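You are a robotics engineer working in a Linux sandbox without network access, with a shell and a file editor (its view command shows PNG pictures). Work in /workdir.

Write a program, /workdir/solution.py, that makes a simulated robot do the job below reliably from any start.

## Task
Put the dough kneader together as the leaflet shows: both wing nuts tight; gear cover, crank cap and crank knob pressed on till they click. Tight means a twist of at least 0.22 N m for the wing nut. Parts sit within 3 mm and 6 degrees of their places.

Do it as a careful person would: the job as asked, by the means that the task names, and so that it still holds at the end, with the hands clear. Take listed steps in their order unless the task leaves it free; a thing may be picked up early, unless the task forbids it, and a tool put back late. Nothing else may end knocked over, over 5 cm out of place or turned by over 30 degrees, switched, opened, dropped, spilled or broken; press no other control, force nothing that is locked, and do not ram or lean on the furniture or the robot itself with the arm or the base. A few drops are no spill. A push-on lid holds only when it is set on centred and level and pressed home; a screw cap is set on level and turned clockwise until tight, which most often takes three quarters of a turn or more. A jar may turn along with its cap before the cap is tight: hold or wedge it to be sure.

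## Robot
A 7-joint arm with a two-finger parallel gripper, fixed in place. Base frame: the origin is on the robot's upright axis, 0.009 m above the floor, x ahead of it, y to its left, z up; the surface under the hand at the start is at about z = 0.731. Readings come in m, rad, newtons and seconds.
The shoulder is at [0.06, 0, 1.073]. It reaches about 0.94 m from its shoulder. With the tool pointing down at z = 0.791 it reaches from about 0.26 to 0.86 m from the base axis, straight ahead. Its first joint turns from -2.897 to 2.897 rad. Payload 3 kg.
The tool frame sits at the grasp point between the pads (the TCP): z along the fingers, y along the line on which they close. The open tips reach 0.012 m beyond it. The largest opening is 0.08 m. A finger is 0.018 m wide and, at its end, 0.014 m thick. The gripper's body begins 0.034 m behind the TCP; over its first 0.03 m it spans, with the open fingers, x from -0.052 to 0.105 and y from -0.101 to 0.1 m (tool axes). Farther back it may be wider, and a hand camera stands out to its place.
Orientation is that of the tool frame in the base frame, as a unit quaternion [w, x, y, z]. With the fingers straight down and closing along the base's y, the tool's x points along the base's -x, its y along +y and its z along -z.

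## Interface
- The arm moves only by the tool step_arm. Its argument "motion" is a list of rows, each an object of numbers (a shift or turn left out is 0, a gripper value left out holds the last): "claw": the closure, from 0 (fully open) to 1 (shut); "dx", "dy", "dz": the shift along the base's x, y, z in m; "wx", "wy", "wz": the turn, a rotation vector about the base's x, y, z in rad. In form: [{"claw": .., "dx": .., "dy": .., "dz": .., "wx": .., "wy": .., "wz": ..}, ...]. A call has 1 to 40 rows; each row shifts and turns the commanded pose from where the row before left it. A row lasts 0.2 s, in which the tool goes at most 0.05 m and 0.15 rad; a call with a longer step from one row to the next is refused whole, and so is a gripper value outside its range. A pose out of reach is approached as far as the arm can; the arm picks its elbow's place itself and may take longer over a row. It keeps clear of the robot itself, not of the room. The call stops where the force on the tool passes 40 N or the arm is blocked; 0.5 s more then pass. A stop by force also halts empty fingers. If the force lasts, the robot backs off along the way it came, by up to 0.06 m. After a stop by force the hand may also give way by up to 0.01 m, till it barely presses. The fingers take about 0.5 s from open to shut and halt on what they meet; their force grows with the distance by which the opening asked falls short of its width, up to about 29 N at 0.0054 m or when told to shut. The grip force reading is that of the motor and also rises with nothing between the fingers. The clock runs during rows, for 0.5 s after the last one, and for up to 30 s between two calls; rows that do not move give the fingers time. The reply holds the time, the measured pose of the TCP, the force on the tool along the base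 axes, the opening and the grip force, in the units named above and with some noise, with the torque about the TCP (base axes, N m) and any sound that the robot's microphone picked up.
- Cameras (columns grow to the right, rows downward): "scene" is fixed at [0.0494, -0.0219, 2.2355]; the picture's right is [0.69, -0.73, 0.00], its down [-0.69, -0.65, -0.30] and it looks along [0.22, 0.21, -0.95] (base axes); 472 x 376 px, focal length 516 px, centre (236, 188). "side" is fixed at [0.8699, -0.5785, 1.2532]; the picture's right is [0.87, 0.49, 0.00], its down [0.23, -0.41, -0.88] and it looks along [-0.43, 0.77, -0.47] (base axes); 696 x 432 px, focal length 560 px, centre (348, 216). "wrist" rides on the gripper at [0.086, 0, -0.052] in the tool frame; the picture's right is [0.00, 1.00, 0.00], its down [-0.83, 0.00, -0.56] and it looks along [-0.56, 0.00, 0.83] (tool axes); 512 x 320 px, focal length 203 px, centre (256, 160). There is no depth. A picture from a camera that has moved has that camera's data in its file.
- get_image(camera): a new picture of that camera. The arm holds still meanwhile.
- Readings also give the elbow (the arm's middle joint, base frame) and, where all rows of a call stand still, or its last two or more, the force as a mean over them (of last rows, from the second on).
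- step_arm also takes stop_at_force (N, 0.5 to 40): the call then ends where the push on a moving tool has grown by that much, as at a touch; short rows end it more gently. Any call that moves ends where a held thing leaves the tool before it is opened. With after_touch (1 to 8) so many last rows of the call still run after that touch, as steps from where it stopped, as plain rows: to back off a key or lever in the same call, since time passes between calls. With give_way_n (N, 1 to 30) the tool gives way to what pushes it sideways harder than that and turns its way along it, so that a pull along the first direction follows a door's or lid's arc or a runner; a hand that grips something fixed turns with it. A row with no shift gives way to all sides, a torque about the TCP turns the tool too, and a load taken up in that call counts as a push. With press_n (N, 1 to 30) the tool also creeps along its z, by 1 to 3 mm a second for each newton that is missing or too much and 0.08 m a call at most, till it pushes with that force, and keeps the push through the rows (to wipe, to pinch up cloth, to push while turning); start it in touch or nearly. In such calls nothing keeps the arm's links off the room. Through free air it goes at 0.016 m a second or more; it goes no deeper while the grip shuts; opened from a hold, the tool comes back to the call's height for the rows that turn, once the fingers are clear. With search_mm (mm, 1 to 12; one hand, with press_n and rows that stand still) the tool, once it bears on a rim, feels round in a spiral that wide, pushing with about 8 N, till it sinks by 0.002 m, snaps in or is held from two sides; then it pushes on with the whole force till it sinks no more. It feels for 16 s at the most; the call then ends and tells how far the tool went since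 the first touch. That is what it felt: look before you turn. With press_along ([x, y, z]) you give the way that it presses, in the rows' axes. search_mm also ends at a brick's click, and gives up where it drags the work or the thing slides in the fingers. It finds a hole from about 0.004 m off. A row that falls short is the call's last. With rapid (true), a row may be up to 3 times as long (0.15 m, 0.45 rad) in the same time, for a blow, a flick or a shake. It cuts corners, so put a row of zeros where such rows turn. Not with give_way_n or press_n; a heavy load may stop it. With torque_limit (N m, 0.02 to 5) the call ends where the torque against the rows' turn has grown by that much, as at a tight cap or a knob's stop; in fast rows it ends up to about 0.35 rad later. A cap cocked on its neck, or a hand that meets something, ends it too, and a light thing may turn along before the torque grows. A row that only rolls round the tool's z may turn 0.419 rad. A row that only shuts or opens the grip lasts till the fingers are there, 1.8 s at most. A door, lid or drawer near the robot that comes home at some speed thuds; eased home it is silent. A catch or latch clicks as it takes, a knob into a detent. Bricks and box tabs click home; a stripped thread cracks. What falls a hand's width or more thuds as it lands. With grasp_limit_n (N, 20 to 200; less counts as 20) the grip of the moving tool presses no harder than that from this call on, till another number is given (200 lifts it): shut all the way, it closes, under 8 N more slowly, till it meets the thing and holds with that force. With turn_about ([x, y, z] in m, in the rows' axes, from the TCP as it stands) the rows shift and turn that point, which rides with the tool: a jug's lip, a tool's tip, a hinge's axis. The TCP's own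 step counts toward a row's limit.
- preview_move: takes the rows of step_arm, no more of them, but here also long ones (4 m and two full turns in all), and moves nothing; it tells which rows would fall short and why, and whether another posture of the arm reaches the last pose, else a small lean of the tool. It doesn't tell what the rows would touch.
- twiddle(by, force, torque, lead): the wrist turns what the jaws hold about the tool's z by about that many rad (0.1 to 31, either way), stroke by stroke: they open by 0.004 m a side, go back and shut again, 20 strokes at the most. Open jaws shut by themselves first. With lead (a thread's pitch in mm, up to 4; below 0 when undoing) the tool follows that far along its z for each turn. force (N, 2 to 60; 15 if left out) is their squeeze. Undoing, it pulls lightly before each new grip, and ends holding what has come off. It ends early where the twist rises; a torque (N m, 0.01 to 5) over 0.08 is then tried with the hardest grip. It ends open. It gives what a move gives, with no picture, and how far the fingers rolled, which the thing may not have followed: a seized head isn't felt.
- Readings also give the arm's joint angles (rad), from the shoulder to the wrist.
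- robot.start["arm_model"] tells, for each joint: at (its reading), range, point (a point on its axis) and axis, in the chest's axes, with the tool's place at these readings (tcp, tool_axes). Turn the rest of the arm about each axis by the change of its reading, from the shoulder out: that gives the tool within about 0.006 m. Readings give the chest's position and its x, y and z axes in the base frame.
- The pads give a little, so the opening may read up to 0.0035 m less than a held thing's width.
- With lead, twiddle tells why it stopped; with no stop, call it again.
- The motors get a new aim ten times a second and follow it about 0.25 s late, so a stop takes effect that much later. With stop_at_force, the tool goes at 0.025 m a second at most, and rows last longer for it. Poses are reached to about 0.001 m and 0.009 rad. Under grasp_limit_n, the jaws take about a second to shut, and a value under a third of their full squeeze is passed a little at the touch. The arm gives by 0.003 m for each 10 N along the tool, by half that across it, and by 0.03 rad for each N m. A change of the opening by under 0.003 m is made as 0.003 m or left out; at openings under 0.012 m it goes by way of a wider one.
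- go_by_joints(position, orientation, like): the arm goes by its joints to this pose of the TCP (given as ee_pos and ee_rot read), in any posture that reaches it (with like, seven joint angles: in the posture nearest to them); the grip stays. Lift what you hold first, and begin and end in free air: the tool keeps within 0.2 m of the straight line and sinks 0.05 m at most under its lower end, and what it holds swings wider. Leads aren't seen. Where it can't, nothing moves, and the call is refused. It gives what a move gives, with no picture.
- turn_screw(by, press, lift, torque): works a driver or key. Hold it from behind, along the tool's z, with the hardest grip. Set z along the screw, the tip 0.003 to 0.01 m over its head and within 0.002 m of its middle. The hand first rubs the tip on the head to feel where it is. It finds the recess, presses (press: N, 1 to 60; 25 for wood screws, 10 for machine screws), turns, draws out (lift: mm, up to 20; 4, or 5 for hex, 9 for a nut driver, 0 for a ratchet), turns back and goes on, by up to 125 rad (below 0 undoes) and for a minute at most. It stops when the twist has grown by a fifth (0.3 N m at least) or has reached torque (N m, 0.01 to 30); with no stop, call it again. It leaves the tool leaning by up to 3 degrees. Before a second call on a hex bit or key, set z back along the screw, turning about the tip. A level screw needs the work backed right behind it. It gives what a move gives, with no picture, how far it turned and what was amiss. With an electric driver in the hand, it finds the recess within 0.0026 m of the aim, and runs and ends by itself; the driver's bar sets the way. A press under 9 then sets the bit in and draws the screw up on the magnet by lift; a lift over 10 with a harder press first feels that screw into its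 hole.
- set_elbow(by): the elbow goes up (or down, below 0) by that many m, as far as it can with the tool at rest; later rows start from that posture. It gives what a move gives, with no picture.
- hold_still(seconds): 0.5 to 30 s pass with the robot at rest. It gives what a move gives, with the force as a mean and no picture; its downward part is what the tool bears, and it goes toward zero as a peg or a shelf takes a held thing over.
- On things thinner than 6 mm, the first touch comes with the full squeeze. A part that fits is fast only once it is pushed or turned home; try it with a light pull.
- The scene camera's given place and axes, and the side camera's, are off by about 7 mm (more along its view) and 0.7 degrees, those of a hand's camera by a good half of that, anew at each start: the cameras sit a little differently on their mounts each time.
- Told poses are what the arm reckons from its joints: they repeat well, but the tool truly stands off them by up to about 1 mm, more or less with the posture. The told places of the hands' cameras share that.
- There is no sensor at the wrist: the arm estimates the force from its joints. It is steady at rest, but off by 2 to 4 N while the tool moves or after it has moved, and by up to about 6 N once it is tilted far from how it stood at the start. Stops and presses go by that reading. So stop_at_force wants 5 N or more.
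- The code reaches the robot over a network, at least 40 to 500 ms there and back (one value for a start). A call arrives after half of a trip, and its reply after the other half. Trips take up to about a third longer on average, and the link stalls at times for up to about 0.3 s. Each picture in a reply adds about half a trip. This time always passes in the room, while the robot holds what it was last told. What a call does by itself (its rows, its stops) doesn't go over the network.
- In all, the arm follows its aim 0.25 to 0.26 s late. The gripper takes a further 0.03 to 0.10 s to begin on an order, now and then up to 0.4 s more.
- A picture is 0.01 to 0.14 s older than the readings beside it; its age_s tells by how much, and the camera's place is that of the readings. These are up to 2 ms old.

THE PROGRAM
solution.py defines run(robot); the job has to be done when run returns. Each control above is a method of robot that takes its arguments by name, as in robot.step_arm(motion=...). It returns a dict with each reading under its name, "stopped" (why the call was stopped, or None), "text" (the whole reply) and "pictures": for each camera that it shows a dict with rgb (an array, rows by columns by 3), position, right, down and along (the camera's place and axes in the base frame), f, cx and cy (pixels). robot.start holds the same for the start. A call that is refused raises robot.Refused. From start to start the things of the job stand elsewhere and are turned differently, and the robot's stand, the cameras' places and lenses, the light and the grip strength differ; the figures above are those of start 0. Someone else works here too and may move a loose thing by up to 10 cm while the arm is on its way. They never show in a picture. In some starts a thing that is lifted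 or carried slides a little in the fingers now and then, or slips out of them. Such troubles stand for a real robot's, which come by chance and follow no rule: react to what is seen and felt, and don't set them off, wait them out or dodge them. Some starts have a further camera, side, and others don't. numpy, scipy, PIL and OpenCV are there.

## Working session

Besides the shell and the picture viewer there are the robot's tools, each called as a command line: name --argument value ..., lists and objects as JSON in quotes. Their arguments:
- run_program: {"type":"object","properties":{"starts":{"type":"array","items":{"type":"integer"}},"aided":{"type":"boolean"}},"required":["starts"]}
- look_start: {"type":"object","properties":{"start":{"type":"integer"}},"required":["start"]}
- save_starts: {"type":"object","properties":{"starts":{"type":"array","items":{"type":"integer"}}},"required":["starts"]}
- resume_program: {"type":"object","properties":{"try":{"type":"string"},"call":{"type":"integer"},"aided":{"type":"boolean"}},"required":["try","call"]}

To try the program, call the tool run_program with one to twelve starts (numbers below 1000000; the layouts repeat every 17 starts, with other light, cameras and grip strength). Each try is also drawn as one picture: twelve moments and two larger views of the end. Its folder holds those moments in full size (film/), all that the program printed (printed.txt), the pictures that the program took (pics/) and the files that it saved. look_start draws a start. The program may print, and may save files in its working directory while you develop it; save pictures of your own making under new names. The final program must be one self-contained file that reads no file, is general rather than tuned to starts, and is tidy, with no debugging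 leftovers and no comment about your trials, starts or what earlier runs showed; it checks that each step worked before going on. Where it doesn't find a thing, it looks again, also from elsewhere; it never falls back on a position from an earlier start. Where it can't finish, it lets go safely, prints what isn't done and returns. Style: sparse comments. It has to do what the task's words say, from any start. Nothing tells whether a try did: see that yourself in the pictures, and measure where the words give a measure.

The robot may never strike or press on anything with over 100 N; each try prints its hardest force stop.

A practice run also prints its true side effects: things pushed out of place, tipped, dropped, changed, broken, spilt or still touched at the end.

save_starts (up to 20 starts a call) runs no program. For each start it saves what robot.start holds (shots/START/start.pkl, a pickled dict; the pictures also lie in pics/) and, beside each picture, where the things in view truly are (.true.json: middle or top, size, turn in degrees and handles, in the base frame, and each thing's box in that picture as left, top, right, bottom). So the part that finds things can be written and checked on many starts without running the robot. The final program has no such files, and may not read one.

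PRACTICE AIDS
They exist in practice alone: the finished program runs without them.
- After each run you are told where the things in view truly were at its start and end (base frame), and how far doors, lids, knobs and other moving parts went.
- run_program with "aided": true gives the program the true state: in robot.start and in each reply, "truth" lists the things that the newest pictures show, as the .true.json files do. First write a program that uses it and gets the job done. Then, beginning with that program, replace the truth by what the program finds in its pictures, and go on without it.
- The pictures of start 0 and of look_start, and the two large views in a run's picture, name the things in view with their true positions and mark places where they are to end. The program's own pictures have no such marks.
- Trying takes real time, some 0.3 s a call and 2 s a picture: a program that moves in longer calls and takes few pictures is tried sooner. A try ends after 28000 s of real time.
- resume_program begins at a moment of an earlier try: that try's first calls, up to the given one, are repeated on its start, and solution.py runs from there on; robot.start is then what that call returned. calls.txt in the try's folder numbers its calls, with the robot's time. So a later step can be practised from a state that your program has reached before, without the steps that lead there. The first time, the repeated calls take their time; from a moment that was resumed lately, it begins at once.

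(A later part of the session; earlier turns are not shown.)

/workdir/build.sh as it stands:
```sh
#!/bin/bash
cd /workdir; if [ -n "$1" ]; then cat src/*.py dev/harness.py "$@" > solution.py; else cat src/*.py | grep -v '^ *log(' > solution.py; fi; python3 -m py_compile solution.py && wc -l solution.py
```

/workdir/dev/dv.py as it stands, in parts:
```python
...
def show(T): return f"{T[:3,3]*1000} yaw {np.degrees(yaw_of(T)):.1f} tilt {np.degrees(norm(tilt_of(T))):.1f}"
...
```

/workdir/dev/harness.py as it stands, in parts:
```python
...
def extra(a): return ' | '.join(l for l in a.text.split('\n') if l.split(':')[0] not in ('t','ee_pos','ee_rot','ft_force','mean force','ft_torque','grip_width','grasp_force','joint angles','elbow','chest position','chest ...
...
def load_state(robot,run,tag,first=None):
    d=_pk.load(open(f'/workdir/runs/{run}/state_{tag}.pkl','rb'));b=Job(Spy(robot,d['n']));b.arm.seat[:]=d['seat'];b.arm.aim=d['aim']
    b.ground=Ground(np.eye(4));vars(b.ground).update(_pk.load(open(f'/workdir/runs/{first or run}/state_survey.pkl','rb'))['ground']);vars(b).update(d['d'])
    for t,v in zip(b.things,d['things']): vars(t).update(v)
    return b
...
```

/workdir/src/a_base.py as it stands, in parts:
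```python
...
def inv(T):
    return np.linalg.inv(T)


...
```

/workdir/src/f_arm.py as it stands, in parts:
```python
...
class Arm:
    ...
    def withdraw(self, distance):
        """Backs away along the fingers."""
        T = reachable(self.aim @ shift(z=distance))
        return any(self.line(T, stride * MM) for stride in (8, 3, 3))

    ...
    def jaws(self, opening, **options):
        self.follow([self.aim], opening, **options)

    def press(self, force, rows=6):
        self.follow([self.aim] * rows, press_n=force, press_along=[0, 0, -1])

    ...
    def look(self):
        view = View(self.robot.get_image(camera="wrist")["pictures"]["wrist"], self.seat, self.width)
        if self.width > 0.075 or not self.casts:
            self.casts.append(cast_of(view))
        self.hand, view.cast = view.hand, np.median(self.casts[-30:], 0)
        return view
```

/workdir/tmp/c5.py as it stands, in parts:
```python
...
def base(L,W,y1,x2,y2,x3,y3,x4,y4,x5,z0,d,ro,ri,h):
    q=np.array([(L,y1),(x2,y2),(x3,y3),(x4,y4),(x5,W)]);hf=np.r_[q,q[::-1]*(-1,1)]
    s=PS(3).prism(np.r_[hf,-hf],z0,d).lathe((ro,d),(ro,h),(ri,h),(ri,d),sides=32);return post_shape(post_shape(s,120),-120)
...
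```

```bash
cd /workdir; sed -n 423,520p runs/056_start58/log.txt | cut -c1-200; grep -h "PLACED dripper" runs/05*/log.txt runs/04*/log.txt 2>/dev/null | cut -c1-60 | head -50; ls runs/056_start58 | head -30
```

```text
  closeup dripper [-0.09  0.03 -0.06] yaw -1.1 tilt [ 0. -0.] 1.00
  rescan dripper [ 74.72   0.97 120.82] yaw -19.8 tilt [0. 0.] 1.00 [1.   1.   0.38 0.49 0.35]
  grasp dripper -1.9 [ -0.    0.  -46.5] yaw 163.2 tilt [0. 0.] cost 0.0 roll 1.79 lean 0 w 35 True
  in place dripper [ 0.33 -0.25  0.16] yaw 0.0 tilt [ 0. -0.] 1.13
  closed 10.0 0.0333 [-0.6 -0.3  2.4] [-0.07 -0.44  0.25] yaw 0.0 tilt [-0.3  0.2]
   track [-0.2   0.18  0.01] yaw 0.0 tilt [0.2 0.7] [0.93 0.93 0.93 0.25 0.93 0.93] 0.0333
   track [-0.09  0.15 -0.07] yaw 0.0 tilt [0.1 0.5] [0.91 0.91 0.91 0.29 0.91 0.91] 0.0333
  in place bridge [-0.88  1.54  0.02] yaw 0.1 tilt [ 0. -0.] 0.89
   track [-0.06  0.1  -0.07] yaw 0.0 tilt [0.1 0.4] [0.89 0.89 0.89 0.3  0.89 0.89] 0.0333
  settled [ 0.07 -0.17 18.86] yaw 0.3 tilt [-0.1  0.1] [0. 0. 0.]
  lower 0 [-0.07  0.09  3.06] yaw 0.3 tilt [-0.1  0.1] [-0.1  1.2  1.5] stopped in row 12: the force on the tool
  rub [0.49 0.11 2.96] yaw 0.2 tilt [ 0.4 -0.1] [1.  1.2 4.9] 
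  lower 1 [ 0.   -0.03  3.26] yaw 0.2 tilt [ 0.4 -0.1] [-0.5  0.9  4. ] stopped in row 5: the force on the tool 
  rub [-0.21 -0.04  3.16] yaw 0.2 tilt [ 0.5 -0.1] [0.1 0.4 3.5] 
  lower 2 [-0.35  0.23  3.26] yaw 0.2 tilt [ 0.5 -0.1] [-0.9  1.3  3.8] stopped in row 5: the force on the tool 
   track [-0.11  0.1   0.23] yaw 0.0 tilt [0.2 0.1] [0.83 0.83 0.83 0.26 0.83 0.83] 0.0333
  lower 3 [-0.14 -0.02  3.46] yaw 0.2 tilt [0.3 0.1] [1.6 2.5 2.4] stopped in row 6: the force on the tool 
  rub [-0.14 -0.03  3.46] yaw 0.2 tilt [ 0.3 -0. ] [1.  0.6 5.7] 
  lower 4 [-0.28  0.9   3.26] yaw 0.2 tilt [ 0.4 -0.1] [1.7 0.1 2.7] stopped in row 6: the force on the tool 
   track [-0.26  0.11  0.72] yaw 0.0 tilt [ 0.2 -0.5] [0.84 0.84 0.84 0.25 0.82 0.84] 0.0333
  lower 5 [-0.81  0.11  4.05] yaw 0.2 tilt [ 0.2 -0.1] [0.9 0.4 3. ] stopped in row 6: the force on the tool 
  rub [-1.02  0.55  3.85] yaw 0.2 tilt [0.3 0.1] [2.  0.4 4. ] 
  lower 6 [0.51 0.89 3.95] yaw 0.2 tilt [0.4 0.1] [-0.2  0.6  1.7] stopped in row 5: the force on the tool 
   track [-0.51  0.14  0.97] yaw 0.0 tilt [ 0.2 -0.9] [0.82 0.82 0.85 0.27 0.81 0.83] 0.0333
  lower 7 [-0.69  1.87  4.02] yaw 0.1 tilt [ 0.2 -0.2] [0.5 1.4 2. ] stopped in row 5: the force on the tool 
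  rub [-1.34  1.87  4.01] yaw 0.2 tilt [ 0.3 -0.1] [0.9 0.2 4. ] 
  lower 8 [-0.69 -0.05  3.91] yaw 0.2 tilt [ 0.3 -0.1] [-0.4 -0.3  3.6] stopped in row 4: the force on the tool 
   track [-0.12  0.08  0.48] yaw 0.0 tilt [ 0.2 -0.8] [0.79 0.79 0.79 0.26 0.78 0.8 ] 0.0333
TROUBLE the dripper does not go in 
  spot [ 49.45 216.51   7.51] yaw 175.6 tilt [-11.3  52.4] 3.5 hand lean 54
   tight [-15.81   0.    11.31] yaw -0.0 tilt [ 0. -0.]
  review base [ 0.27  0.2  -0.28] yaw 0.1 tilt [0. 0.] 0.91
  review bridge [  0.56  -0.88 124.63] yaw -0.2 tilt [-0.3  0.1]
  closeup dripper [ 0.38  0.12 -2.4 ] yaw -2.2 tilt [-2.9 -0.8] 0.93
  rescan dripper [ 47.73 216.     6.84] yaw 171.7 tilt [-8.1 53.3] 0.93 [0.93 0.31 0.39 0.92 0.31]
  grasp dripper -1.4 [ -5.09  -0.   -46.16] yaw 162.9 tilt [0.  7.7] cost 0.0 roll -1.21 lean 45 w 35 True
   tight [-11.82  -0.    11.82] yaw 0.0 tilt [ 0. -0.]
  in place dripper [-0.18 -0.31  0.07] yaw 0.0 tilt [ 0. -0.] 1.07
  closed 10.0 0.034 [ 0.5 -2.6  2.7] [-0.02  0.3  -0.49] yaw 0.1 tilt [-0.2 -0.2]
   track [-0.2  -0.1   0.32] yaw 0.0 tilt [ 0.2 -0.7] [0.92 0.92 0.92 0.16 0.92 0.92] 0.034
   tight [ 1.22 -0.03  9.93] yaw 0.0 tilt [ 0. -0.]
   track [-0.23  0.07  0.41] yaw 0.0 tilt [ 0.1 -0.2] [0.9  0.89 0.89 0.28 0.89 0.89] 0.034
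  in place bridge [-2.01 -0.47  0.01] yaw -0.1 tilt [ 0. -0.] 0.82
  review base [-0.23 -0.26 -0.07] yaw 0.0 tilt [0. 0.] 0.88
  review bridge [  0.5   -0.4  124.63] yaw -0.2 tilt [-0.3  0.1]
   tight [ 1.26 -0.02  9.52] yaw -0.0 tilt [0. 0.]
   track [-0.23  0.07  0.41] yaw -0.0 tilt [ 0.1 -0.1] [0.89 0.89 0.89 0.28 0.89 0.89] 0.034
  in place bridge [-1.49  1.64  0.  ] yaw 0.1 tilt [ 0. -0.] 0.88
   track [-0.12  0.08  0.36] yaw 0.0 tilt [ 0.1 -0.3] [0.85 0.85 0.85 0.23 0.85 0.85] 0.034
  settled [ 0.13 -0.01 18.83] yaw 0.1 tilt [-0.1 -0.1] [0. 0. 0.]
  lower 0 [0.13 0.2  3.33] yaw -0.4 tilt [-0.1 -0.1] [-0.1  0.7  2.3] stopped in row 11: the force on the tool
  rub [0.08 0.38 3.23] yaw -0.3 tilt [0.2 0.2] [ 0.2 -0.3  5. ] 
  lower 1 [-0.15  0.37  3.23] yaw -0.3 tilt [0.2 0.2] [ 1.  -0.4  3.5] stopped in row 6: the force on the tool 
  rub [-0.25  0.31  3.13] yaw -0.2 tilt [ 0.3 -0. ] [-0.3 -0.6  5.3] 
  lower 2 [-0.02  0.31  3.03] yaw -0.2 tilt [ 0.3 -0. ] [ 2.6 -0.7  1.7] stopped in row 6: the force on the tool 
   track [-0.23  0.15  1.23] yaw -0.0 tilt [ 0.4 -1.6] [0.86 0.86 0.86 0.25 0.86 0.86] 0.0337
  lower 3 [ 0.87 -0.23  3.79] yaw -0.2 tilt [-0.1  0.1] [ 0.4 -0.3  2.9] stopped in row 6: the force on the tool 
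  rub [0.89 0.41 3.79] yaw -0.3 tilt [0.3 0.1] [0.  1.1 4.7] 
  lower 4 [0.2  1.76 3.79] yaw -0.4 tilt [0.2 0.2] [ 1.9 -0.9  3.3] stopped in row 5: the force on the tool 
   track [-0.2   0.11  1.54] yaw 0.0 tilt [ 0.3 -3. ] [0.8  0.84 0.85 0.24 0.84 0.85] 0.0333
  lower 5 [-0.66  0.03  4.  ] yaw -0.2 tilt [0.3 0. ] [0.9 1.8 2.4] stopped in row 5: the force on the tool 
  rub [-0.77 -0.43  4.  ] yaw 0.1 tilt [-0.1 -0. ] [-0.9 -1.   4.9] 
  lower 6 [0.79 0.03 3.9 ] yaw 0.1 tilt [ 0.1 -0.1] [0.5 0.8 4.6] stopped in row 5: the force on the tool 
   track [-0.48  0.01  1.73] yaw 0.0 tilt [ 0.3 -4.4] [0.82 0.82 0.85 0.2  0.85 0.85] 0.0333
  lower 7 [-0.17  1.21  4.28] yaw -0.3 tilt [ 0.1 -0.3] [1.  0.3 3.6] stopped in row 6: the force on the tool 
  rub [-0.39  0.79  4.18] yaw -0.1 tilt [-0.1 -0.1] [-0.4  0.   3.6] 
  lower 8 [ 0.41 -0.27  4.08] yaw 0.0 tilt [-0. -0.] [1.1 1.2 3.5] stopped in row 5: the force on the tool 
   track [-0.73 -0.    1.89] yaw 0.0 tilt [ 0.3 -5.4] [0.82 0.82 0.85 0.19 0.85 0.86] 0.0333
TROUBLE the dripper does not go in 
  review base [ 0.21 -0.03 -0.24] yaw -0.1 tilt [0. 0.] 0.91
  review bridge [  0.53  -0.28 124.63] yaw -0.1 tilt [-0.3  0.1]
   track [-0.16  0.03  1.08] yaw 0.0 tilt [-0.1 -4.9] [0.53 0.91 0.91 0.22 0.91 0.91] 0.0333
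  in place bridge [-1.63 -0.79  0.01] yaw -0.2 tilt [ 0. -0.] 0.80
   track [-0.06  0.04  0.99] yaw 0.0 tilt [-0.1 -4.9] [0.89 0.89 0.88 0.25 0.88 0.88] 0.0333
  settled [-0.05  0.16 18.31] yaw -0.1 tilt [-0.1  0. ] [0. 0. 0.]
  lower 0 [-0.13 -0.11  3.61] yaw -0.3 tilt [-0.1  0. ] [1.1 0.5 3.1] stopped in row 12: the force on the tool
  rub [-0.26  0.34  3.6 ] yaw 0.2 tilt [ 0.2 -0.1] [-0.8  1.4  5.3] 
  lower 1 [-0.13  0.3   3.6 ] yaw 0.2 tilt [ 0.2 -0.1] [1.5 1.4 4.2] stopped in row 5: the force on the tool 
  rub [0.23 0.71 3.5 ] yaw 0.2 tilt [ 0.2 -0.1] [1.9 0.5 4.8] 
  lower 2 [-0.26  0.14  3.41] yaw 0.3 tilt [ 0.1 -0. ] [-0.3 -2.1  4.1] stopped in row 6: the force on the tool 
   track [-0.37  0.1   1.77] yaw -0.0 tilt [ 0.  -6.1] [0.83 0.83 0.85 0.23 0.8  0.85] 0.0333
  lower 3 [-0.25 -0.4   4.19] yaw 0.3 tilt [0.  0.1] [-0.6 -0.2  1.8] stopped in row 6: the force on the tool 
  rub [ 0.04 -0.29  4.09] yaw 0.2 tilt [0.3 0.1] [0.2 0.5 4.4] 
  lower 4 [0.24 1.06 4.09] yaw 0.2 tilt [0.3 0.1] [ 1.5 -0.4  6.6] stopped in row 5: the force on the tool 
   track [-0.65  0.04  2.09] yaw -0.0 tilt [-0. -7.] [0.51 0.82 0.84 0.23 0.84 0.85] 0.0333
  lower 5 [-0.77 -0.11  4.1 ] yaw 0.2 tilt [0.1 0.3] [1.  1.3 0.4] stopped in row 6: the force on the tool 
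  rub [-1.31 -0.16  4.1 ] yaw 0.1 tilt [0.1 0.3] [ 0.  -0.9  3.9] 
  lower 6 [ 0.3 -0.   4.3] yaw 0.1 tilt [0.1 0.3] [-0.1  0.5  3.6] stopped in row 4: the force on the tool 
   track [-0.9   0.09  2.34] yaw -0.0 tilt [ 0.  -7.6] [0.51 0.81 0.85 0.2  0.84 0.85] 0.0333
  lower 7 [-1.    1.05  4.36] yaw 0.1 tilt [-0.1  0.1] [0.3 0.6 3.8] stopped in row 6: the force on the tool 
  rub [-0.98  0.83  4.26] yaw 0.2 tilt [-0.   0.2] [ 0.3 -1.   2.9] 
  lower 8 [-0.72 -0.74  4.26] yaw 0.2 tilt [0.1 0.3] [1.3 1.4 3.6] stopped in row 5: the force on the tool 
   track [-1.1   0.08  2.59] yaw -0.0 tilt [ 0.1 -8.1] [0.51 0.82 0.85 0.21 0.85 0.85] 0.0333
TROUBLE the dripper does not go in 
  review base [-0.41  0.05 -0.09] yaw 0.0 tilt [0. 0.] 0.92
  review bridge [  0.66  -0.43 124.63] yaw -0.1 tilt [-0.3  0.1]
   track [0.1  0.06 1.53] yaw 0.0 tilt [ 0.1 -7. ] [0.44 0.92 0.92 0.18 0.92 0.92] 0.0333
  in place bridge [-0.51 -0.    0.  ] yaw -0.2 tilt [0. 0.] 0.78
  PLACED dripper [ 0.35  0.6  -0.16] 1.3462977995141612 1.00
  PLACED dripper [ 0.26 -0.68  0.48] 5.726511586600472e-08 1
  PLACED dripper [0.14 0.65 0.55] 1.8034128301335655 1.00618
  PLACED dripper [-0.46  1.15  0.57] 5.730223330617254e-08 1
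  PLACED dripper [ 0.08 -0.04  0.05] 5.731135923337838e-08 1
  PLACED dripper [ 0.57 -0.55  0.51] 5.7231101147770463e-08 
  PLACED dripper [0.44 0.73 0.36] 5.730299983202142e-08 1.03
  PLACED dripper [ 0.11 -0.35  0.25] 5.736870640327408e-08 1
  PLACED dripper [-0.08  0.22  0.44] 5.72757076908421e-08 1.
  PLACED dripper [0.19 0.43 0.45] 5.7231378335629857e-08 1.0
  PLACED dripper [ 0.08 -0.08  0.67] 5.729875930454797e-08 1
  PLACED dripper [-0.11  0.69  0.68] 5.7260102863885764e-08 
  PLACED dripper [-0.24  0.38  0.47] 5.729911865872844e-08 1
  PLACED dripper [-0.16  0.77  0.79] 5.738141340140596e-08 0
  PLACED dripper [-1.6   1.57  3.14] 5.727230778593877e-08 1
  PLACED dripper [0.41 0.88 0.62] 5.727168212654754e-08 0.99
  PLACED dripper [0.08 1.08 0.02] 5.733758001102633e-08 1.04
  PLACED dripper [0.46 0.59 1.04] 5.726742673173059e-08 1.02
  PLACED dripper [0.94 0.15 0.47] 5.727447045791933e-08 1.03
  PLACED dripper [0.6  1.15 0.53] 5.724638957893946e-08 1.02
  PLACED dripper [-0.11  0.91  1.17] 5.7299270403176515e-08 
  PLACED dripper [ 0.65 -0.54  0.04] 5.722462835166075e-08 1
  PLACED dripper [-1.17  0.67  0.85] 5.727969833604901e-08 1
  PLACED dripper [0.34 0.27 0.74] 5.741623573563752e-08 1.01
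  PLACED dripper [ 0.6   0.24 -0.02] 5.727889054493263e-08 1
  PLACED dripper [0.21 0.94 0.7 ] 5.7322287944482994e-08 1.0
  PLACED dripper [-0.47 -0.04  0.62] 5.7351742929486675e-08 
  PLACED dripper [0.4  0.1  0.32] 5.7248741637738814e-08 1.0
  PLACED dripper [-0.16 -0.19  0.64] 5.722151103746311e-08 1
calls.txt
film
film.png
log.txt
pics
printed.txt
solution.py
state_-1.pkl
state_0.pkl
state_1.pkl
state_10.pkl
state_11.pkl
state_12.pkl
state_13.pkl
state_2.pkl
state_3.pkl
state_4.pkl
state_5.pkl
state_6.pkl
state_7.pkl
state_8.pkl
state_9.pkl
state_survey.pkl
texts.txt
```

```bash
cd /workdir; cat src/c_parts.py; sed -n '880,885p;915,922p' runs/056_start58/calls.txt | cut -c1-200
```

```text
POST_X, PIN_X, ROD_X, DRIPPER_X, CRANK_ARM = 120, 33, -56, 76, 64
DECK = 20
BRIDGE_TOP = 133
POST_TOP = 142.6


def post_shape(shape, x):
    return shape.lathe((4, DECK), (4, 129), (4, POST_TOP - 2), (3, POST_TOP), x=x)


def base_shape():
    quarter = np.array([(139.7, 39.7), (137, 47.5), (130.5, 54), (66, 82), (55, 84.7)])
    half = np.r_[quarter, quarter[::-1] * (-1, 1)]
    shape = Shape(3).prism(np.r_[half, -half], 4, DECK - 0.7)
    shape.lathe((62.4, DECK), (62.4, 24.3), (56.4, 24.3), (56.4, DECK), sides=32)
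    return post_shape(post_shape(shape, POST_X), -POST_X)


def bridge_shape():
    shape = Shape(2.5).prism(rectangle(-135, 135, 29), 0, 8).lathe((3.9, 8), (3.9, 28), (3, 29.5), x=PIN_X)
    for x, r in ((-POST_X, 4.6), (ROD_X, 4.5), (0, 10), (DRIPPER_X, 6), (POST_X, 4.6)):
        shape.circle(r, 8, x).circle(r, 0, x)
    return shape


def bowl_shape():
    wall = (55, 0), (55, 6, 0), (66, 6, 0), (70.2, 11), (84.7, 90.4), (82.2, 90.4), (68.8, 9.8)
    return Shape(2).lathe(*wall, sides=40).lathe((3.7, 9.8), (3.7, 27.5, 0), (2.4, 29))


def shaft_shape():
    rings = [at_height(hexagon(flats), z) for flats, z in ((10, 24), (10, 127), (7.4, 130))]
    return Shape(1).lathe((11, 0), (11, 24)).circle(4.2, 0).loft(*rings)


def blade_shape():
    shape = Shape(1.2).lathe((11, 20.5), (11, 49.5)).socket(49.5).socket(20.5)
    for angle in np.arange(3) * TURN / 3 - 0.015:
        shape.fin([(11, 0.3), (35.3, 0.3), (35.3, 28.3), (11, 28.3)], 4, angle=angle)
        shape.fin([(0, 0.3), (21, 0.3), (23.8, 3), (23.8, 19), (21, 21.8), (0, 28.3)], 4,
                  35.3 * heading(angle)[:2], angle + 0.49)
    return shape


def nut_shape():
    shape = Shape(0.7).lathe((7.9, 0), (7.9, 9.8)).circle(4.3, 9.8).circle(4.3, 0)
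    for angle in (0, np.pi):
        shape.fin([(7.5, 1), (14, 4.7), (17.8, 12.5), (17.5, 15.8), (13.8, 17.9), (10.7, 17.3), (7.5, 11.2)], 3.7,
                  angle=angle)
    return shape


def gear_shape():
    shape = Shape(2.5).prism(cog(22, [(19.7, 1.8), (22, 1.3), (24, 0.5)]), 0, 8)
    return shape.every(0.6).lathe((11, 8), (11, 18)).socket(18).socket(0)


def pinion_shape():
    shape = Shape(1.4).prism(cog(10, [(7.5, 1.2), (10, 1.3), (12, 0.5)], TURN / 20), 8, 16).every(0.7)
    shape.lathe((7.4, 0), (7.4, 8, 0)).lathe((7.4, 16, 0), (7.4, 35.4)).circle(4.2, 0)
    return shape.prism(hexagon(10), 36, 47.2).lathe((3.5, 49), (3.5, 56), (2.7, 57))


def cover_shape():
    inner, outer = rectangle(-27, 48.4, 26.3), rectangle(-29.6, 51, 28.9)
    shape = Shape(1.5).loft(at_height(inner, 29), at_height(inner, 0), at_height(outer, 0), at_height(outer, 31.5))
    return shape.circle(8, 31.5, PIN_X).circle(8, 29, PIN_X)


def crank_shape():
    shape = Shape(0.9).lathe((11, 0), (11, 13)).socket(13).socket(0).prism(rectangle(8, CRANK_ARM, 7), 0, 8)
    return shape.lathe((7.5, 0), (7.5, 8), (4, 8), (4, 26), (3, 27), x=CRANK_ARM)


SHAPES = dict(
    base=base_shape(), post=post_shape(Shape(1), 0), bridge=bridge_shape(), bowl=bowl_shape(), shaft=shaft_shape(),
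    blade=blade_shape(), nut=nut_shape(), gear=gear_shape(), pinion=pinion_shape(), crank=crank_shape(),
    sleeve=Shape(1.2).lathe((9.9, 0), (9.9, 105)).circle(4.5, 105).circle(4.5, 0),
    washer=Shape(0.6).lathe((8, 0), (8, 1.6)).circle(4.3, 1.6).circle(4.3, 0),
    bush=Shape(0.8).lathe((9.5, 0), (9.7, 8), (13, 8), (13, 16)).circle(6, 16).circle(6, 0),
    cover=cover_shape(),
    dripper=Shape(1).lathe((3.4, 0), (4.4, 4, 0), (4.4, 17.5), (17, 17.5), (17.5, 44), (16.3, 44), (16, 19, 0),
                           sides=24),
    rod=Shape(1).lathe((4, 0), (4, 65.5), (9, 65.5), (9, 79), (7, 81)),
    knob=Shape(1).lathe((9.5, 0), (9.9, 8.3, 0), (12.8, 19.3, 0), (13, 28.2, 0), (9, 33.9)).circle(4.2, 0),
    cap=Shape(0.7).lathe((9, 0), (9, 8.5), (6, 12)).circle(3.7, 0),
)
HEXES = dict(gear=Shape(0.4).prism(hexagon(10.3), 17.9, 18), pinion=Shape(0.5).prism(hexagon(10), 36, 47.2))
PEG = Shape(9).lathe((3.5, 0), (3.5, 22))
PADS = Shape(1).prism(rectangle(-9, 9, 4.6) + (0, 44.6), -9.4, 5.5).prism(rectangle(-9, 9, 4.6) - (0, 44.6), -9.4, 5.5)
PROPS = dict(sleeve=PEG, shaft=PEG, pinion=PEG, washer=Shape(9).prism(rectangle(-3, 3, 15), -8, 0),
             dripper=Shape(9).lathe((12, 0), (12, 15)), rod=Shape(9).lathe((12, 0), (12, 45)),
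             bridge=Shape(9).prism(rectangle(-80, -70, 28), -12, 0).prism(rectangle(70, 80, 28), -12, 0))


def resting_poses(shape, period, two_faced):
    """The ways in which the shape can lie on a table, upright first."""
    planes, centre = ConvexHull(shape.cloud).equations, shape.cloud.mean(0)
    feet = centre - planes[:, :3] * (planes @ np.r_[centre, 1])[:, None]
    stable = (feet @ planes[:, :3].T + planes[:, 3]).max(1) < 0.2 * MM
    heights = norm(feet - centre)
    stable &= heights < 4.8 * heights.min()
    rests = [np.eye(4)]
    for up in -planes[stable, :3]:
        side = wrap(np.arctan2(up[1], up[0]), period) if period > 1.5 else 0
        up = heading(side) * norm(up[:2]) + UP * (abs(up[2]) if two_faced else up[2])
        if all(norm(rest[2, :3] - up) > 0.25 for rest in rests):
            T = pose(turn=heading(side - np.pi / 2) * np.arccos(np.clip(up[2], -1, 1)))
            rests.append(shift(z=-apply(T, shape.cloud)[:, 2].min()) @ T)
    return rests


class Kind:
    """period: the turn that leaves it alike (0 if round). spots: balls (x, z, r) that show its tint.
    typical: the share of its edges that pictures show. tipping: the tilt at which it falls over."""

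    def __init__(self, name, tint, typical, period, spots, floors=(0, 8)):
        self.name, self.shape, self.tint, self.period, self.typical = name, SHAPES[name], tint, period, typical
        self.spots = np.array([(x, 0, z) for x, z, _ in spots]) * MM
        self.blob = np.mean([r for _, _, r in spots]) * MM
        self.middle = self.spots.mean(0)
        self.floors = np.array(floors) * MM
        self.size = norm(self.shape.cloud - self.middle).max()
        self.span = norm((self.shape.cloud - self.middle)[:, :2]).max()
        self.rests = resting_poses(self.shape, period, name in ("sleeve", "washer"))
        cloud = self.shape.cloud - self.shape.cloud.mean(0)
        foot = cloud[cloud[:, 2] < cloud[:, 2].min() + 1 * MM]
        self.tipping = np.arctan2((foot[:, :2] @ polygon(1, 12).T).max(0).min(), -foot[0, 2])


KINDS = {kind.name: kind for kind in (
    Kind("base", "red", 0.68, np.pi, [(0, 19, 80)], (-30, -20, -10, 0, 10, 20, 30)),
    Kind("bridge", "silver", 0.78, TURN, [(0, 8, 28)], (0, 8, 20)),
    Kind("bowl", "steel", 0.64, 0, [(0, 80, 70)]),
    Kind("cover", "red", 0.75, TURN, [(11, 20, 26)]),
    Kind("sleeve", "black", 0.74, 0, [(0, 20, 8), (0, 60, 8), (0, 95, 8)]),
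    Kind("dripper", "blue", 0.78, 0, [(0, 32, 14)], (0, 8, 16)),
    Kind("blade", "white", 0.63, TURN / 3, [(0, 36, 11)]),
    Kind("crank", "silver", 0.63, TURN, [(32, 6, 7)]),
    Kind("gear", "white", 0.48, TURN / 22, [(0, 8, 20)]),
    Kind("knob", "black", 0.69, 0, [(0, 22, 11)]),
    Kind("bush", "brass", 0.74, 0, [(0, 12, 11)]),
    Kind("cap", "red", 0.72, 0, [(0, 7, 7)]),
    Kind("nut", "brass", 0.54, np.pi, [(0, 8, 8)]),
    Kind("rod", "black", 0.55, 0, [(0, 73, 7)]),
    Kind("shaft", "steel", 0.61, TURN / 6, [(0, 22, 8), (0, 60, 5), (0, 95, 5), (0, 126, 5)]),
    Kind("pinion", "steel", 0.41, TURN / 10, [(0, 14, 10), (0, 40, 6)]),
    Kind("washer", "steel", 0.7, 0, [(0, 1, 7)], (0, 8, 16)),
)}


880 1644.2 s step_arm
881 1646.1 s step_arm
882 1646.1 s get_image
883 1648.0 s step_arm
884 1649.2 s step_arm
885 1651.0 s step_arm
915 1705.7 s step_arm
916 1707.1 s step_arm
917 1708.5 s step_arm
918 1709.8 s step_arm
919 1712.7 s step_arm
920 1718.7 s step_arm
921 1720.1 s step_arm
922 1721.7 s step_arm
```

View /workdir/runs/056_start58/film.png

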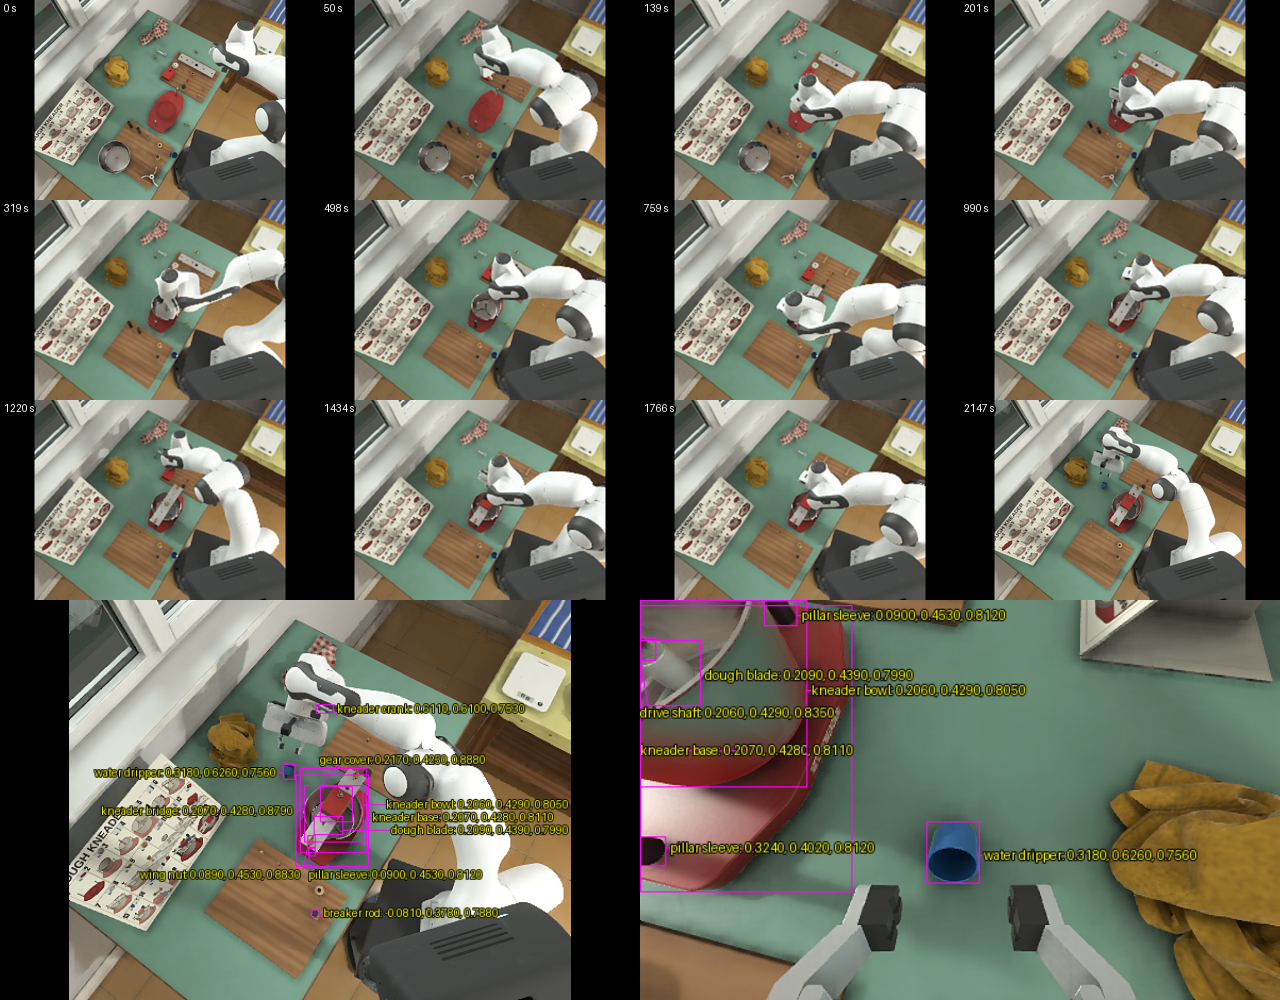

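```bash
cd /workdir; grep -n -A12 "^# 919 \|^# 920 " runs/056_start58/texts.txt | cut -c1-160 | grep -v "chest\|elbow"; cat > tmp/res.py <<'E'
def run(robot):
    b=load_state(robot,'056_start58',13);a=b.arm;a.aim=a.hand
    def rep(tag): print(tag,show(inv(b.base.T)@a.hand),a.force,a.torque,a.width,extra(a))
    rep('start')
    a.look()
    for f in (8,12,16,20,25,5):
        a.press(f,10);rep(f)
    a.look()
    a.jaws(0.045);a.withdraw(0.05)
    o=robot.get_image(camera='wrist')
    for t in o.get('truth',[]): print(t)
E
./build.sh tmp/res.py
```

```text
9374:# 919 step_arm {'motion': 13, 'stop_at_force': 7} 
9375- t: 1712.7
9376-ee_pos: [0.2815, 0.4102, 0.9038]
9377-ee_rot: [-0.001, 0.996, -0.09, -0.004]
9378-ft_force: [-0.1, 1.2, 1.5]
9379-ft_torque: [-0.13, 0.17, 0.12]
9380-grip_width: 0.0333
9381-grasp_force: 35.8
9382-joint angles: [1.157, 0.045, -0.082, 2.508, 0.021, 0.588, -1.902]
9384-joints allow a turn about the tool's z of: [3.84, -1.745]
--
9389:# 920 step_arm {'motion': 27, 'press_n': 5, 'press_along': [0, 0, -1]} 
9390- t: 1718.7
9391-ee_pos: [0.2817, 0.4097, 0.9037]
9392-ee_rot: [-0.004, 0.996, -0.091, -0.001]
9393-ft_force: [1.0, 1.2, 4.9]
9394-mean force: [1.2, 1.21, 4.9]
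9395-ft_torque: [0.0, 0.38, -0.04]
9396-grip_width: 0.0333
9397-grasp_force: 36.3
9398-joint angles: [1.121, 0.044, -0.047, 2.513, 0.016, 0.579, -1.899]
9400-joints allow a turn about the tool's z of: [3.84, -1.745]
2181 solution.py
```

resume_program --try "056_start58" --call 920 --aided true

```text
start 58: the program ran to its end; ended at 1738 s after 11 calls; force stops 1, the hardest at 40 N; side effects: none; picture: runs/057_start58/film.png
truly, at the start (base frame, m): kneader base middle [0.207, 0.429, 0.811], turned -12.0 degrees; kneader bowl middle [-0.164, 0.598, 0.793], turned 157.0 degrees; drive shaft middle [0.007, 0.47, 0.813], turned -13.0 degrees; dough blade middle [-0.186, 0.382, 0.773], turned 103.0 degrees; pillar sleeve middle [0.036, 0.597, 0.8], turned -13.0 degrees; pillar sleeve middle [0.021, 0.534, 0.8], turned -13.0 degrees; kneader bridge middle [0.588, 0.342, 0.774], turned 77.0 degrees; post washer middle [0.432, 0.244, 0.757], turned -13.0 degrees; brass bush middle [0.517, 0.348, 0.756], turned -13.0 degrees; large gear middle [0.542, 0.48, 0.757], turned -13.0 degrees; steel pinion middle [0.557, 0.635, 0.768], turned 159.0 degrees; kneader crank middle [0.611, 0.61, 0.753], turned 78.0 degrees; breaker rod middle [-0.081, 0.378, 0.788], turned -13.0 degrees; water dripper middle [-0.037, 0.292, 0.762], turned -96.0 degrees; wing nut middle [0.168, 0.28, 0.749], turned -88.0 degrees; wing nut middle [0.706, 0.374, 0.749], turned 45.0 degrees
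truly, at the end (base frame, m): kneader base middle [0.207, 0.428, 0.811], turned -12.0 degrees; kneader bowl middle [0.206, 0.429, 0.805], turned 143.0 degrees; drive shaft middle [0.206, 0.429, 0.835], turned -80.0 degrees; dough blade middle [0.209, 0.439, 0.799], turned 100.0 degrees; pillar sleeve middle [0.324, 0.402, 0.812], turned -10.0 degrees; pillar sleeve middle [0.09, 0.453, 0.812], turned 7.0 degrees; kneader bridge middle [0.207, 0.428, 0.879], turned -13.0 degrees; brass bush middle [0.206, 0.429, 0.873], turned 56.0 degrees; large gear middle [0.206, 0.43, 0.89], turned 102.0 degrees; steel pinion middle [0.239, 0.421, 0.901], turned -12.0 degrees; kneader crank middle [0.611, 0.61, 0.753], turned 78.0 degrees; breaker rod middle [-0.081, 0.378, 0.788], turned -13.0 degrees; water dripper middle [0.281, 0.41, 0.879], turned -118.0 degrees; wing nut middle [0.324, 0.402, 0.883], turned -2.0 degrees; wing nut middle [0.089, 0.453, 0.883], turned 176.0 degrees; gear cover middle [0.217, 0.425, 0.888], turned -13.0 degrees
 [ 0.1 -2.7 20.5] [-0.06  0.21  0.  ] 0.0333 
25 [ 77.37  -0.83 163.91] yaw -178.1 tilt [0.6 0.1] [-0.6 -4.3 25.3] [-0.14  0.29  0.  ] 0.0333 
5 [ 76.73  -1.17 164.21] yaw -178.3 tilt [0.6 0.2] [ 0.8 -0.1  5.2] [0.09 0.17 0.16] 0.0333 
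{'name': 'kneader base', 'centre': [0.207, 0.428, 0.811], 'size': [0.28, 0.17, 0.143], 'yaw': -12.0, 'tilt': 0, 'foot_top_z': [0.74, 0.883]}
{'name': 'kneader bowl', 'centre': [0.206, 0.429, 0.805], 'size': [0.169, 0.169, 0.091], 'yaw': 143.0, 'tilt': 0, 'foot_top_z': [0.76, 0.85]}
{'name': 'drive shaft', 'centre': [0.206, 0.429, 0.835], 'size': [0.022, 0.022, 0.13], 'yaw': -80.0, 'tilt': 0, 'foot_top_z': [0.77, 0.9]}
{'name': 'dough blade', 'centre': [0.209, 0.439, 0.799], 'size': [0.097, 0.1, 0.05], 'yaw': 100.0, 'tilt': 0, 'foot_top_z': [0.774, 0.824]}
{'name': 'pillar sleeve', 'centre': [0.324, 0.402, 0.812], 'size': [0.02, 0.02, 0.105], 'yaw': -10.0, 'tilt': 0, 'foot_top_z': [0.76, 0.865]}
{'name': 'pillar sleeve', 'centre': [0.09, 0.453, 0.812], 'size': [0.02, 0.02, 0.105], 'yaw': 7.0, 'tilt': 0, 'foot_top_z': [0.76, 0.865]}
{'name': 'kneader bridge', 'centre': [0.207, 0.428, 0.879], 'size': [0.27, 0.058, 0.029], 'yaw': -13.0, 'tilt': 0, 'foot_top_z': [0.865, 0.894]}
{'name': 'brass bush', 'centre': [0.206, 0.429, 0.873], 'size': [0.026, 0.026, 0.016], 'yaw': 56.0, 'tilt': 0, 'foot_top_z': [0.865, 0.881]}
{'name': 'large gear', 'centre': [0.206, 0.43, 0.89], 'size': [0.048, 0.048, 0.018], 'yaw': 102.0, 'tilt': 0, 'foot_top_z': [0.881, 0.899]}
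{'name': 'steel pinion', 'centre': [0.239, 0.421, 0.901], 'size': [0.023, 0.024, 0.057], 'yaw': -12.0, 'tilt': 0, 'foot_top_z': [0.873, 0.93]}
{'name': 'kneader crank', 'centre': [0.611, 0.61, 0.753], 'size': [0.083, 0.022, 0.027], 'yaw': 78.0, 'tilt': 0, 'foot_top_z': [0.74, 0.767]}
{'name': 'breaker rod', 'centre': [-0.081, 0.378, 0.788], 'size': [0.018, 0.018, 0.081], 'yaw': -13.0, 'tilt': 0, 'foot_top_z': [0.748, 0.829]}
{'name': 'water dripper', 'centre': [0.281, 0.41, 0.879], 'size': [0.036, 0.034, 0.044], 'yaw': -118.0, 'tilt': 0, 'foot_top_z': [0.857, 0.901]}
{'name': 'wing nut', 'centre': [0.324, 0.402, 0.883], 'size': [0.036, 0.016, 0.018], 'yaw': -2.0, 'tilt': 0, 'foot_top_z': [0.874, 0.893]}
{'name': 'wing nut', 'centre': [0.089, 0.453, 0.883], 'size': [0.036, 0.016, 0.018], 'yaw': 176.0, 'tilt': 0, 'foot_top_z': [0.874, 0.893]}
{'name': 'gear cover', 'centre': [0.217, 0.425, 0.888], 'size': [0.081, 0.058, 0.031], 'yaw': -13.0, 'tilt': 0, 'foot_top_z': [0.873, 0.904]}
```

```bash
cd /workdir; head -8 runs/057_start58/printed.txt | cut -c1-200; grep -h -A22 "STEP 14" runs/0[45]*/log.txt | grep "lower\|press 8\|rub\|STEP 14" | cut -c1-110 | head -90
```

```text
start [ 77.18  -1.38 164.11] yaw -178.3 tilt [0.4 0.2] [1.  1.2 4.9] [ 0.    0.38 -0.04] 0.0333 
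8 [ 77.26  -1.26 164.11] yaw -178.3 tilt [0.3 0.3] [0.3 0.3 9.3] [-0.09  0.36 -0.04] 0.0333 
12 [ 77.21  -1.06 164.01] yaw -178.3 tilt [0.3 0.3] [-1.2 -0.3 14.2] [-0.08  0.36  0.02] 0.0333 
16 [ 77.19  -0.97 164.01] yaw -178.3 tilt [0.6 0.2] [ 0.2 -2.5 18. ] [-0.15  0.26  0.02] 0.0333 
20 [ 77.27  -0.85 163.91] yaw -178.1 tilt [0.6 0.1] [ 0.1 -2.7 20.5] [-0.06  0.21  0.  ] 0.0333 
25 [ 77.37  -0.83 163.91] yaw -178.1 tilt [0.6 0.1] [-0.6 -4.3 25.3] [-0.14  0.29  0.  ] 0.0333 
5 [ 76.73  -1.17 164.21] yaw -178.3 tilt [0.6 0.2] [ 0.8 -0.1  5.2] [0.09 0.17 0.16] 0.0333 
{'name': 'kneader base', 'centre': [0.207, 0.428, 0.811], 'size': [0.28, 0.17, 0.143], 'yaw': -12.0, 'tilt': 0, 'foot_top_z': [0.74, 0.883]}
STEP 14 dripper None
  lower 0 [ 0.27 -0.1   0.69] yaw 0.3 tilt [0.  0.3] [-1.4 -0.4  2.8] 
  press 8 [ 0.76 -0.56  0.63] yaw 0.3 tilt [-0.1 -0.3] [-2.9 -1.1  8.3] 
STEP 14 dripper None
  lower 0 [-0.36  0.39  0.07] yaw -0.3 tilt [0.  0.1] [ 0.3 -0.6  3.6] stopped in row 12: the force on the too
  press 8 [-0.74  0.29 -0.07] yaw -0.3 tilt [-0.3  0.3] [-0.3 -1.3  7.5] 
STEP 14 dripper None
  lower 0 [ 0.68 -0.59  0.61] yaw 0.2 tilt [-0.4 -0.3] [ 1.1 -2.4  3.3] stopped in row 13: the force on the to
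  press 8 [ 0.91 -0.41  0.36] yaw 0.2 tilt [-0.2 -0.3] [ 0.  -3.1  8.2] 
STEP 14 dripper None
  lower 0 [-0.35 -0.33  0.23] yaw 0.3 tilt [-0.3  0.2] [-2.4  1.   2.7] stopped in row 13: the force on the to
  press 8 [ 0.79 -0.23  0.02] yaw 0.3 tilt [ 0.6 -0.4] [-4.3  0.5  8.9] 
STEP 14 dripper None
  lower 0 [-0.07  0.38  0.39] yaw 0.1 tilt [ 0.1 -0.1] [-0.5 -0.1  0.1] stopped in row 12: the force on the to
  press 8 [ 0.04 -0.47 -0.14] yaw 0.1 tilt [-0.6  0.3] [-2.9 -2.7  7.7] 
STEP 14 dripper None
  lower 0 [-0.46 -0.15  1.55] yaw -0.1 tilt [-0.1  0.2] [ 1.6 -0.5  1.8] stopped in row 13: the force on the t
  press 8 [0.04 0.01 2.06] yaw -0.1 tilt [ 0.5 -0.9] [-0.2 -1.4  7.4] 
STEP 14 dripper None
  lower 0 [-0.4   0.26  0.88] yaw -0.1 tilt [ 0.2 -0.1] [ 0.  -0.3  0.8] stopped in row 13: the force on the t
  press 8 [-0.88  0.46  0.69] yaw -0.3 tilt [ 0.3 -0. ] [-1.   1.6  7.9] 
STEP 14 dripper None
  lower 0 [-0.07  0.69  0.72] yaw 0.1 tilt [-0.1  0.1] [-2.4 -1.5  6.4] 
  press 8 [0.11 0.65 1.03] yaw 0.1 tilt [0.2 0.1] [-3.  -2.5  8.5] 
STEP 14 dripper None
  lower 0 [0.11 0.26 0.63] yaw -0.1 tilt [-0.1  0.1] [ 0.5 -0.6  2.9] stopped in row 12: the force on the tool
  press 8 [0.68 0.85 0.46] yaw 0.0 tilt [ 0.4 -0. ] [-0.4 -1.7  8.2] 
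STEP 14 dripper None
  lower 0 [ 0.25 -0.23 -0.02] yaw -0.2 tilt [-0.1  0. ] [-0.4  2.2  3.5] stopped in row 13: the force on the t
  press 8 [ 0.35  0.24 -0.3 ] yaw -0.1 tilt [0.7 0.6] [-1.4  1.6  6.9] 
STEP 14 dripper None
  lower 0 [ 0.43 -0.56  0.48] yaw -0.2 tilt [-0.1 -0.3] [-0.8  0.3 -0.5] stopped in row 13: the force on the t
  press 8 [ 0.71 -0.93  0.57] yaw -0.2 tilt [-0.1 -0.2] [-1.3 -0.3  4.6] 
STEP 14 dripper None
  lower 0 [ 0.11 -0.68  0.3 ] yaw -0.1 tilt [-0.4 -0.1] [-0.6  0.6  4.6] 
  press 8 [ 0.88 -0.05  0.26] yaw -0.1 tilt [ 0.6 -1. ] [-0.2 -0.2  9.5] 
STEP 14 dripper None
  lower 0 [-0.69  0.65 -0.04] yaw -0.4 tilt [0.1 0. ] [0.6 1.4 5.3] 
  press 8 [-0.27  1.07 -0.38] yaw -0.3 tilt [ 0.7 -0.1] [1.3 1.7 8.3] 
STEP 14 dripper None
  lower 0 [ 0.42 -0.12  0.75] yaw 0.1 tilt [-0.1  0. ] [-2.   0.8  1.9] stopped in row 12: the force on the to
  press 8 [ 1.   -0.32  0.87] yaw 0.2 tilt [-0.5 -0.7] [-1.2  0.2  7.8] 
STEP 14 dripper None
  lower 0 [0.54 0.21 1.62] yaw 0.0 tilt [-0.1 -0.2] [-1.6  1.7  0.5] stopped in row 12: the force on the tool
  press 8 [1.19 0.11 1.43] yaw 0.1 tilt [ 0.5 -0.1] [-4.3 -0.5  7.4] 
STEP 14 dripper None
  lower 0 [0.22 0.26 1.22] yaw 0.3 tilt [-0.1  0. ] [ 1.6  0.1 -1. ] stopped in row 12: the force on the tool
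  press 8 [0.17 0.77 0.78] yaw 0.5 tilt [ 0.3 -0.2] [2.4 2.1 9.3] 
STEP 14 dripper None
  lower 0 [ 0.3  -0.21  0.34] yaw 0.2 tilt [-0.2  0.1] [ 1.3 -0.1  0.7] stopped in row 13: the force on the to
  press 8 [0.38 1.08 0.56] yaw 0.2 tilt [1.8 0.2] [-0.9 -1.7  9.2] 
STEP 14 dripper None
  lower 0 [-0.45  0.25  0.8 ] yaw 0.2 tilt [-0.2  0.2] [ 3.8  1.8 -0.7] stopped in row 13: the force on the to
  press 8 [0.59 1.15 0.95] yaw 0.2 tilt [ 0.7 -0. ] [ 1.8 -0.5  8.2] 
STEP 14 dripper None
  lower 0 [-0.26 -0.12  0.42] yaw 0.1 tilt [0.3 0.3] [-1.4  2.1  2.5] stopped in row 12: the force on the tool
  press 8 [0.2  0.65 0.14] yaw 0.1 tilt [1.5 0.1] [-3.   1.2  8.6] 
STEP 14 dripper None
  lower 0 [ 0.65 -0.27  0.43] yaw 0.1 tilt [ 0. -0.] [1.3 0.8 0.8] stopped in row 13: the force on the tool
  press 8 [1.6  0.05 0.27] yaw 0.0 tilt [-0.  -0.6] [-0.2  3.1  8.1] 
STEP 14 dripper None
  lower 0 [-0.23  0.68  0.67] yaw -0.0 tilt [0.1 0.1] [-1.3  0.4  5.8] 
  press 8 [0.04 0.7  0.65] yaw -0.0 tilt [ 0.3 -0.3] [0.1 1.6 6.2] 
STEP 14 dripper None
  lower 0 [-0.29 -0.19  0.68] yaw -0.0 tilt [0.3 0.3] [-2.  -0.5  1. ] stopped in row 13: the force on the too
  press 8 [0.52 0.63 0.54] yaw -0.0 tilt [ 1.2 -0.1] [-2.2 -2.2  8.2] 
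STEP 14 dripper None
  lower 0 [-0.07  0.24  0.3 ] yaw 0.1 tilt [ 0.1 -0.2] [-3.2  0.8  4. ] 
  press 8 [0.31 1.5  0.13] yaw 0.1 tilt [ 1.1 -0.6] [-4.4  1.6  8.9] 
STEP 14 dripper None
  lower 0 [-0.31 -0.28  0.59] yaw 0.2 tilt [-0.1  0.4] [-1.7  1.9  1. ] stopped in row 13: the force on the to
  press 8 [ 0.3  -0.95  0.62] yaw 0.2 tilt [-0.8  0. ] [-2.1  3.2  6. ] 
STEP 14 dripper None
  lower 0 [-0.03 -0.31  0.53] yaw -0.2 tilt [-0.1 -0.1] [-1.   0.4  4.4] stopped in row 12: the force on the t
  press 8 [0.35 0.39 0.41] yaw -0.2 tilt [ 0.5 -0.1] [-1.9  0.   8.8] 
STEP 14 dripper None
  lower 0 [-0.42  0.17 -0.3 ] yaw 0.0 tilt [0.2 0.1] [ 0.5  0.9 -0.2] stopped in row 12: the force on the tool
  press 8 [-0.67  0.73 -0.11] yaw 0.0 tilt [0.9 0.2] [-1.1 -0.1 10.5] 
STEP 14 dripper None
  lower 0 [-0.07  0.3   0.49] yaw -0.4 tilt [0.2 0.1] [-0.9 -0.8  0.7] stopped in row 13: the force on the too
  press 8 [-0.42  0.88  0.21] yaw -0.4 tilt [0.8 0.9] [-1.3 -2.6  7.7] 
STEP 14 dripper None
  lower 0 [ 0.23 -0.11  0.63] yaw -0.1 tilt [-0.1 -0.2] [ 0.  -0.5 -1.9] stopped in row 13: the force on the t
  press 8 [0.86 0.75 0.28] yaw -0.1 tilt [ 0.  -0.3] [-1.6 -3.2  8.6] 
STEP 14 dripper None
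```

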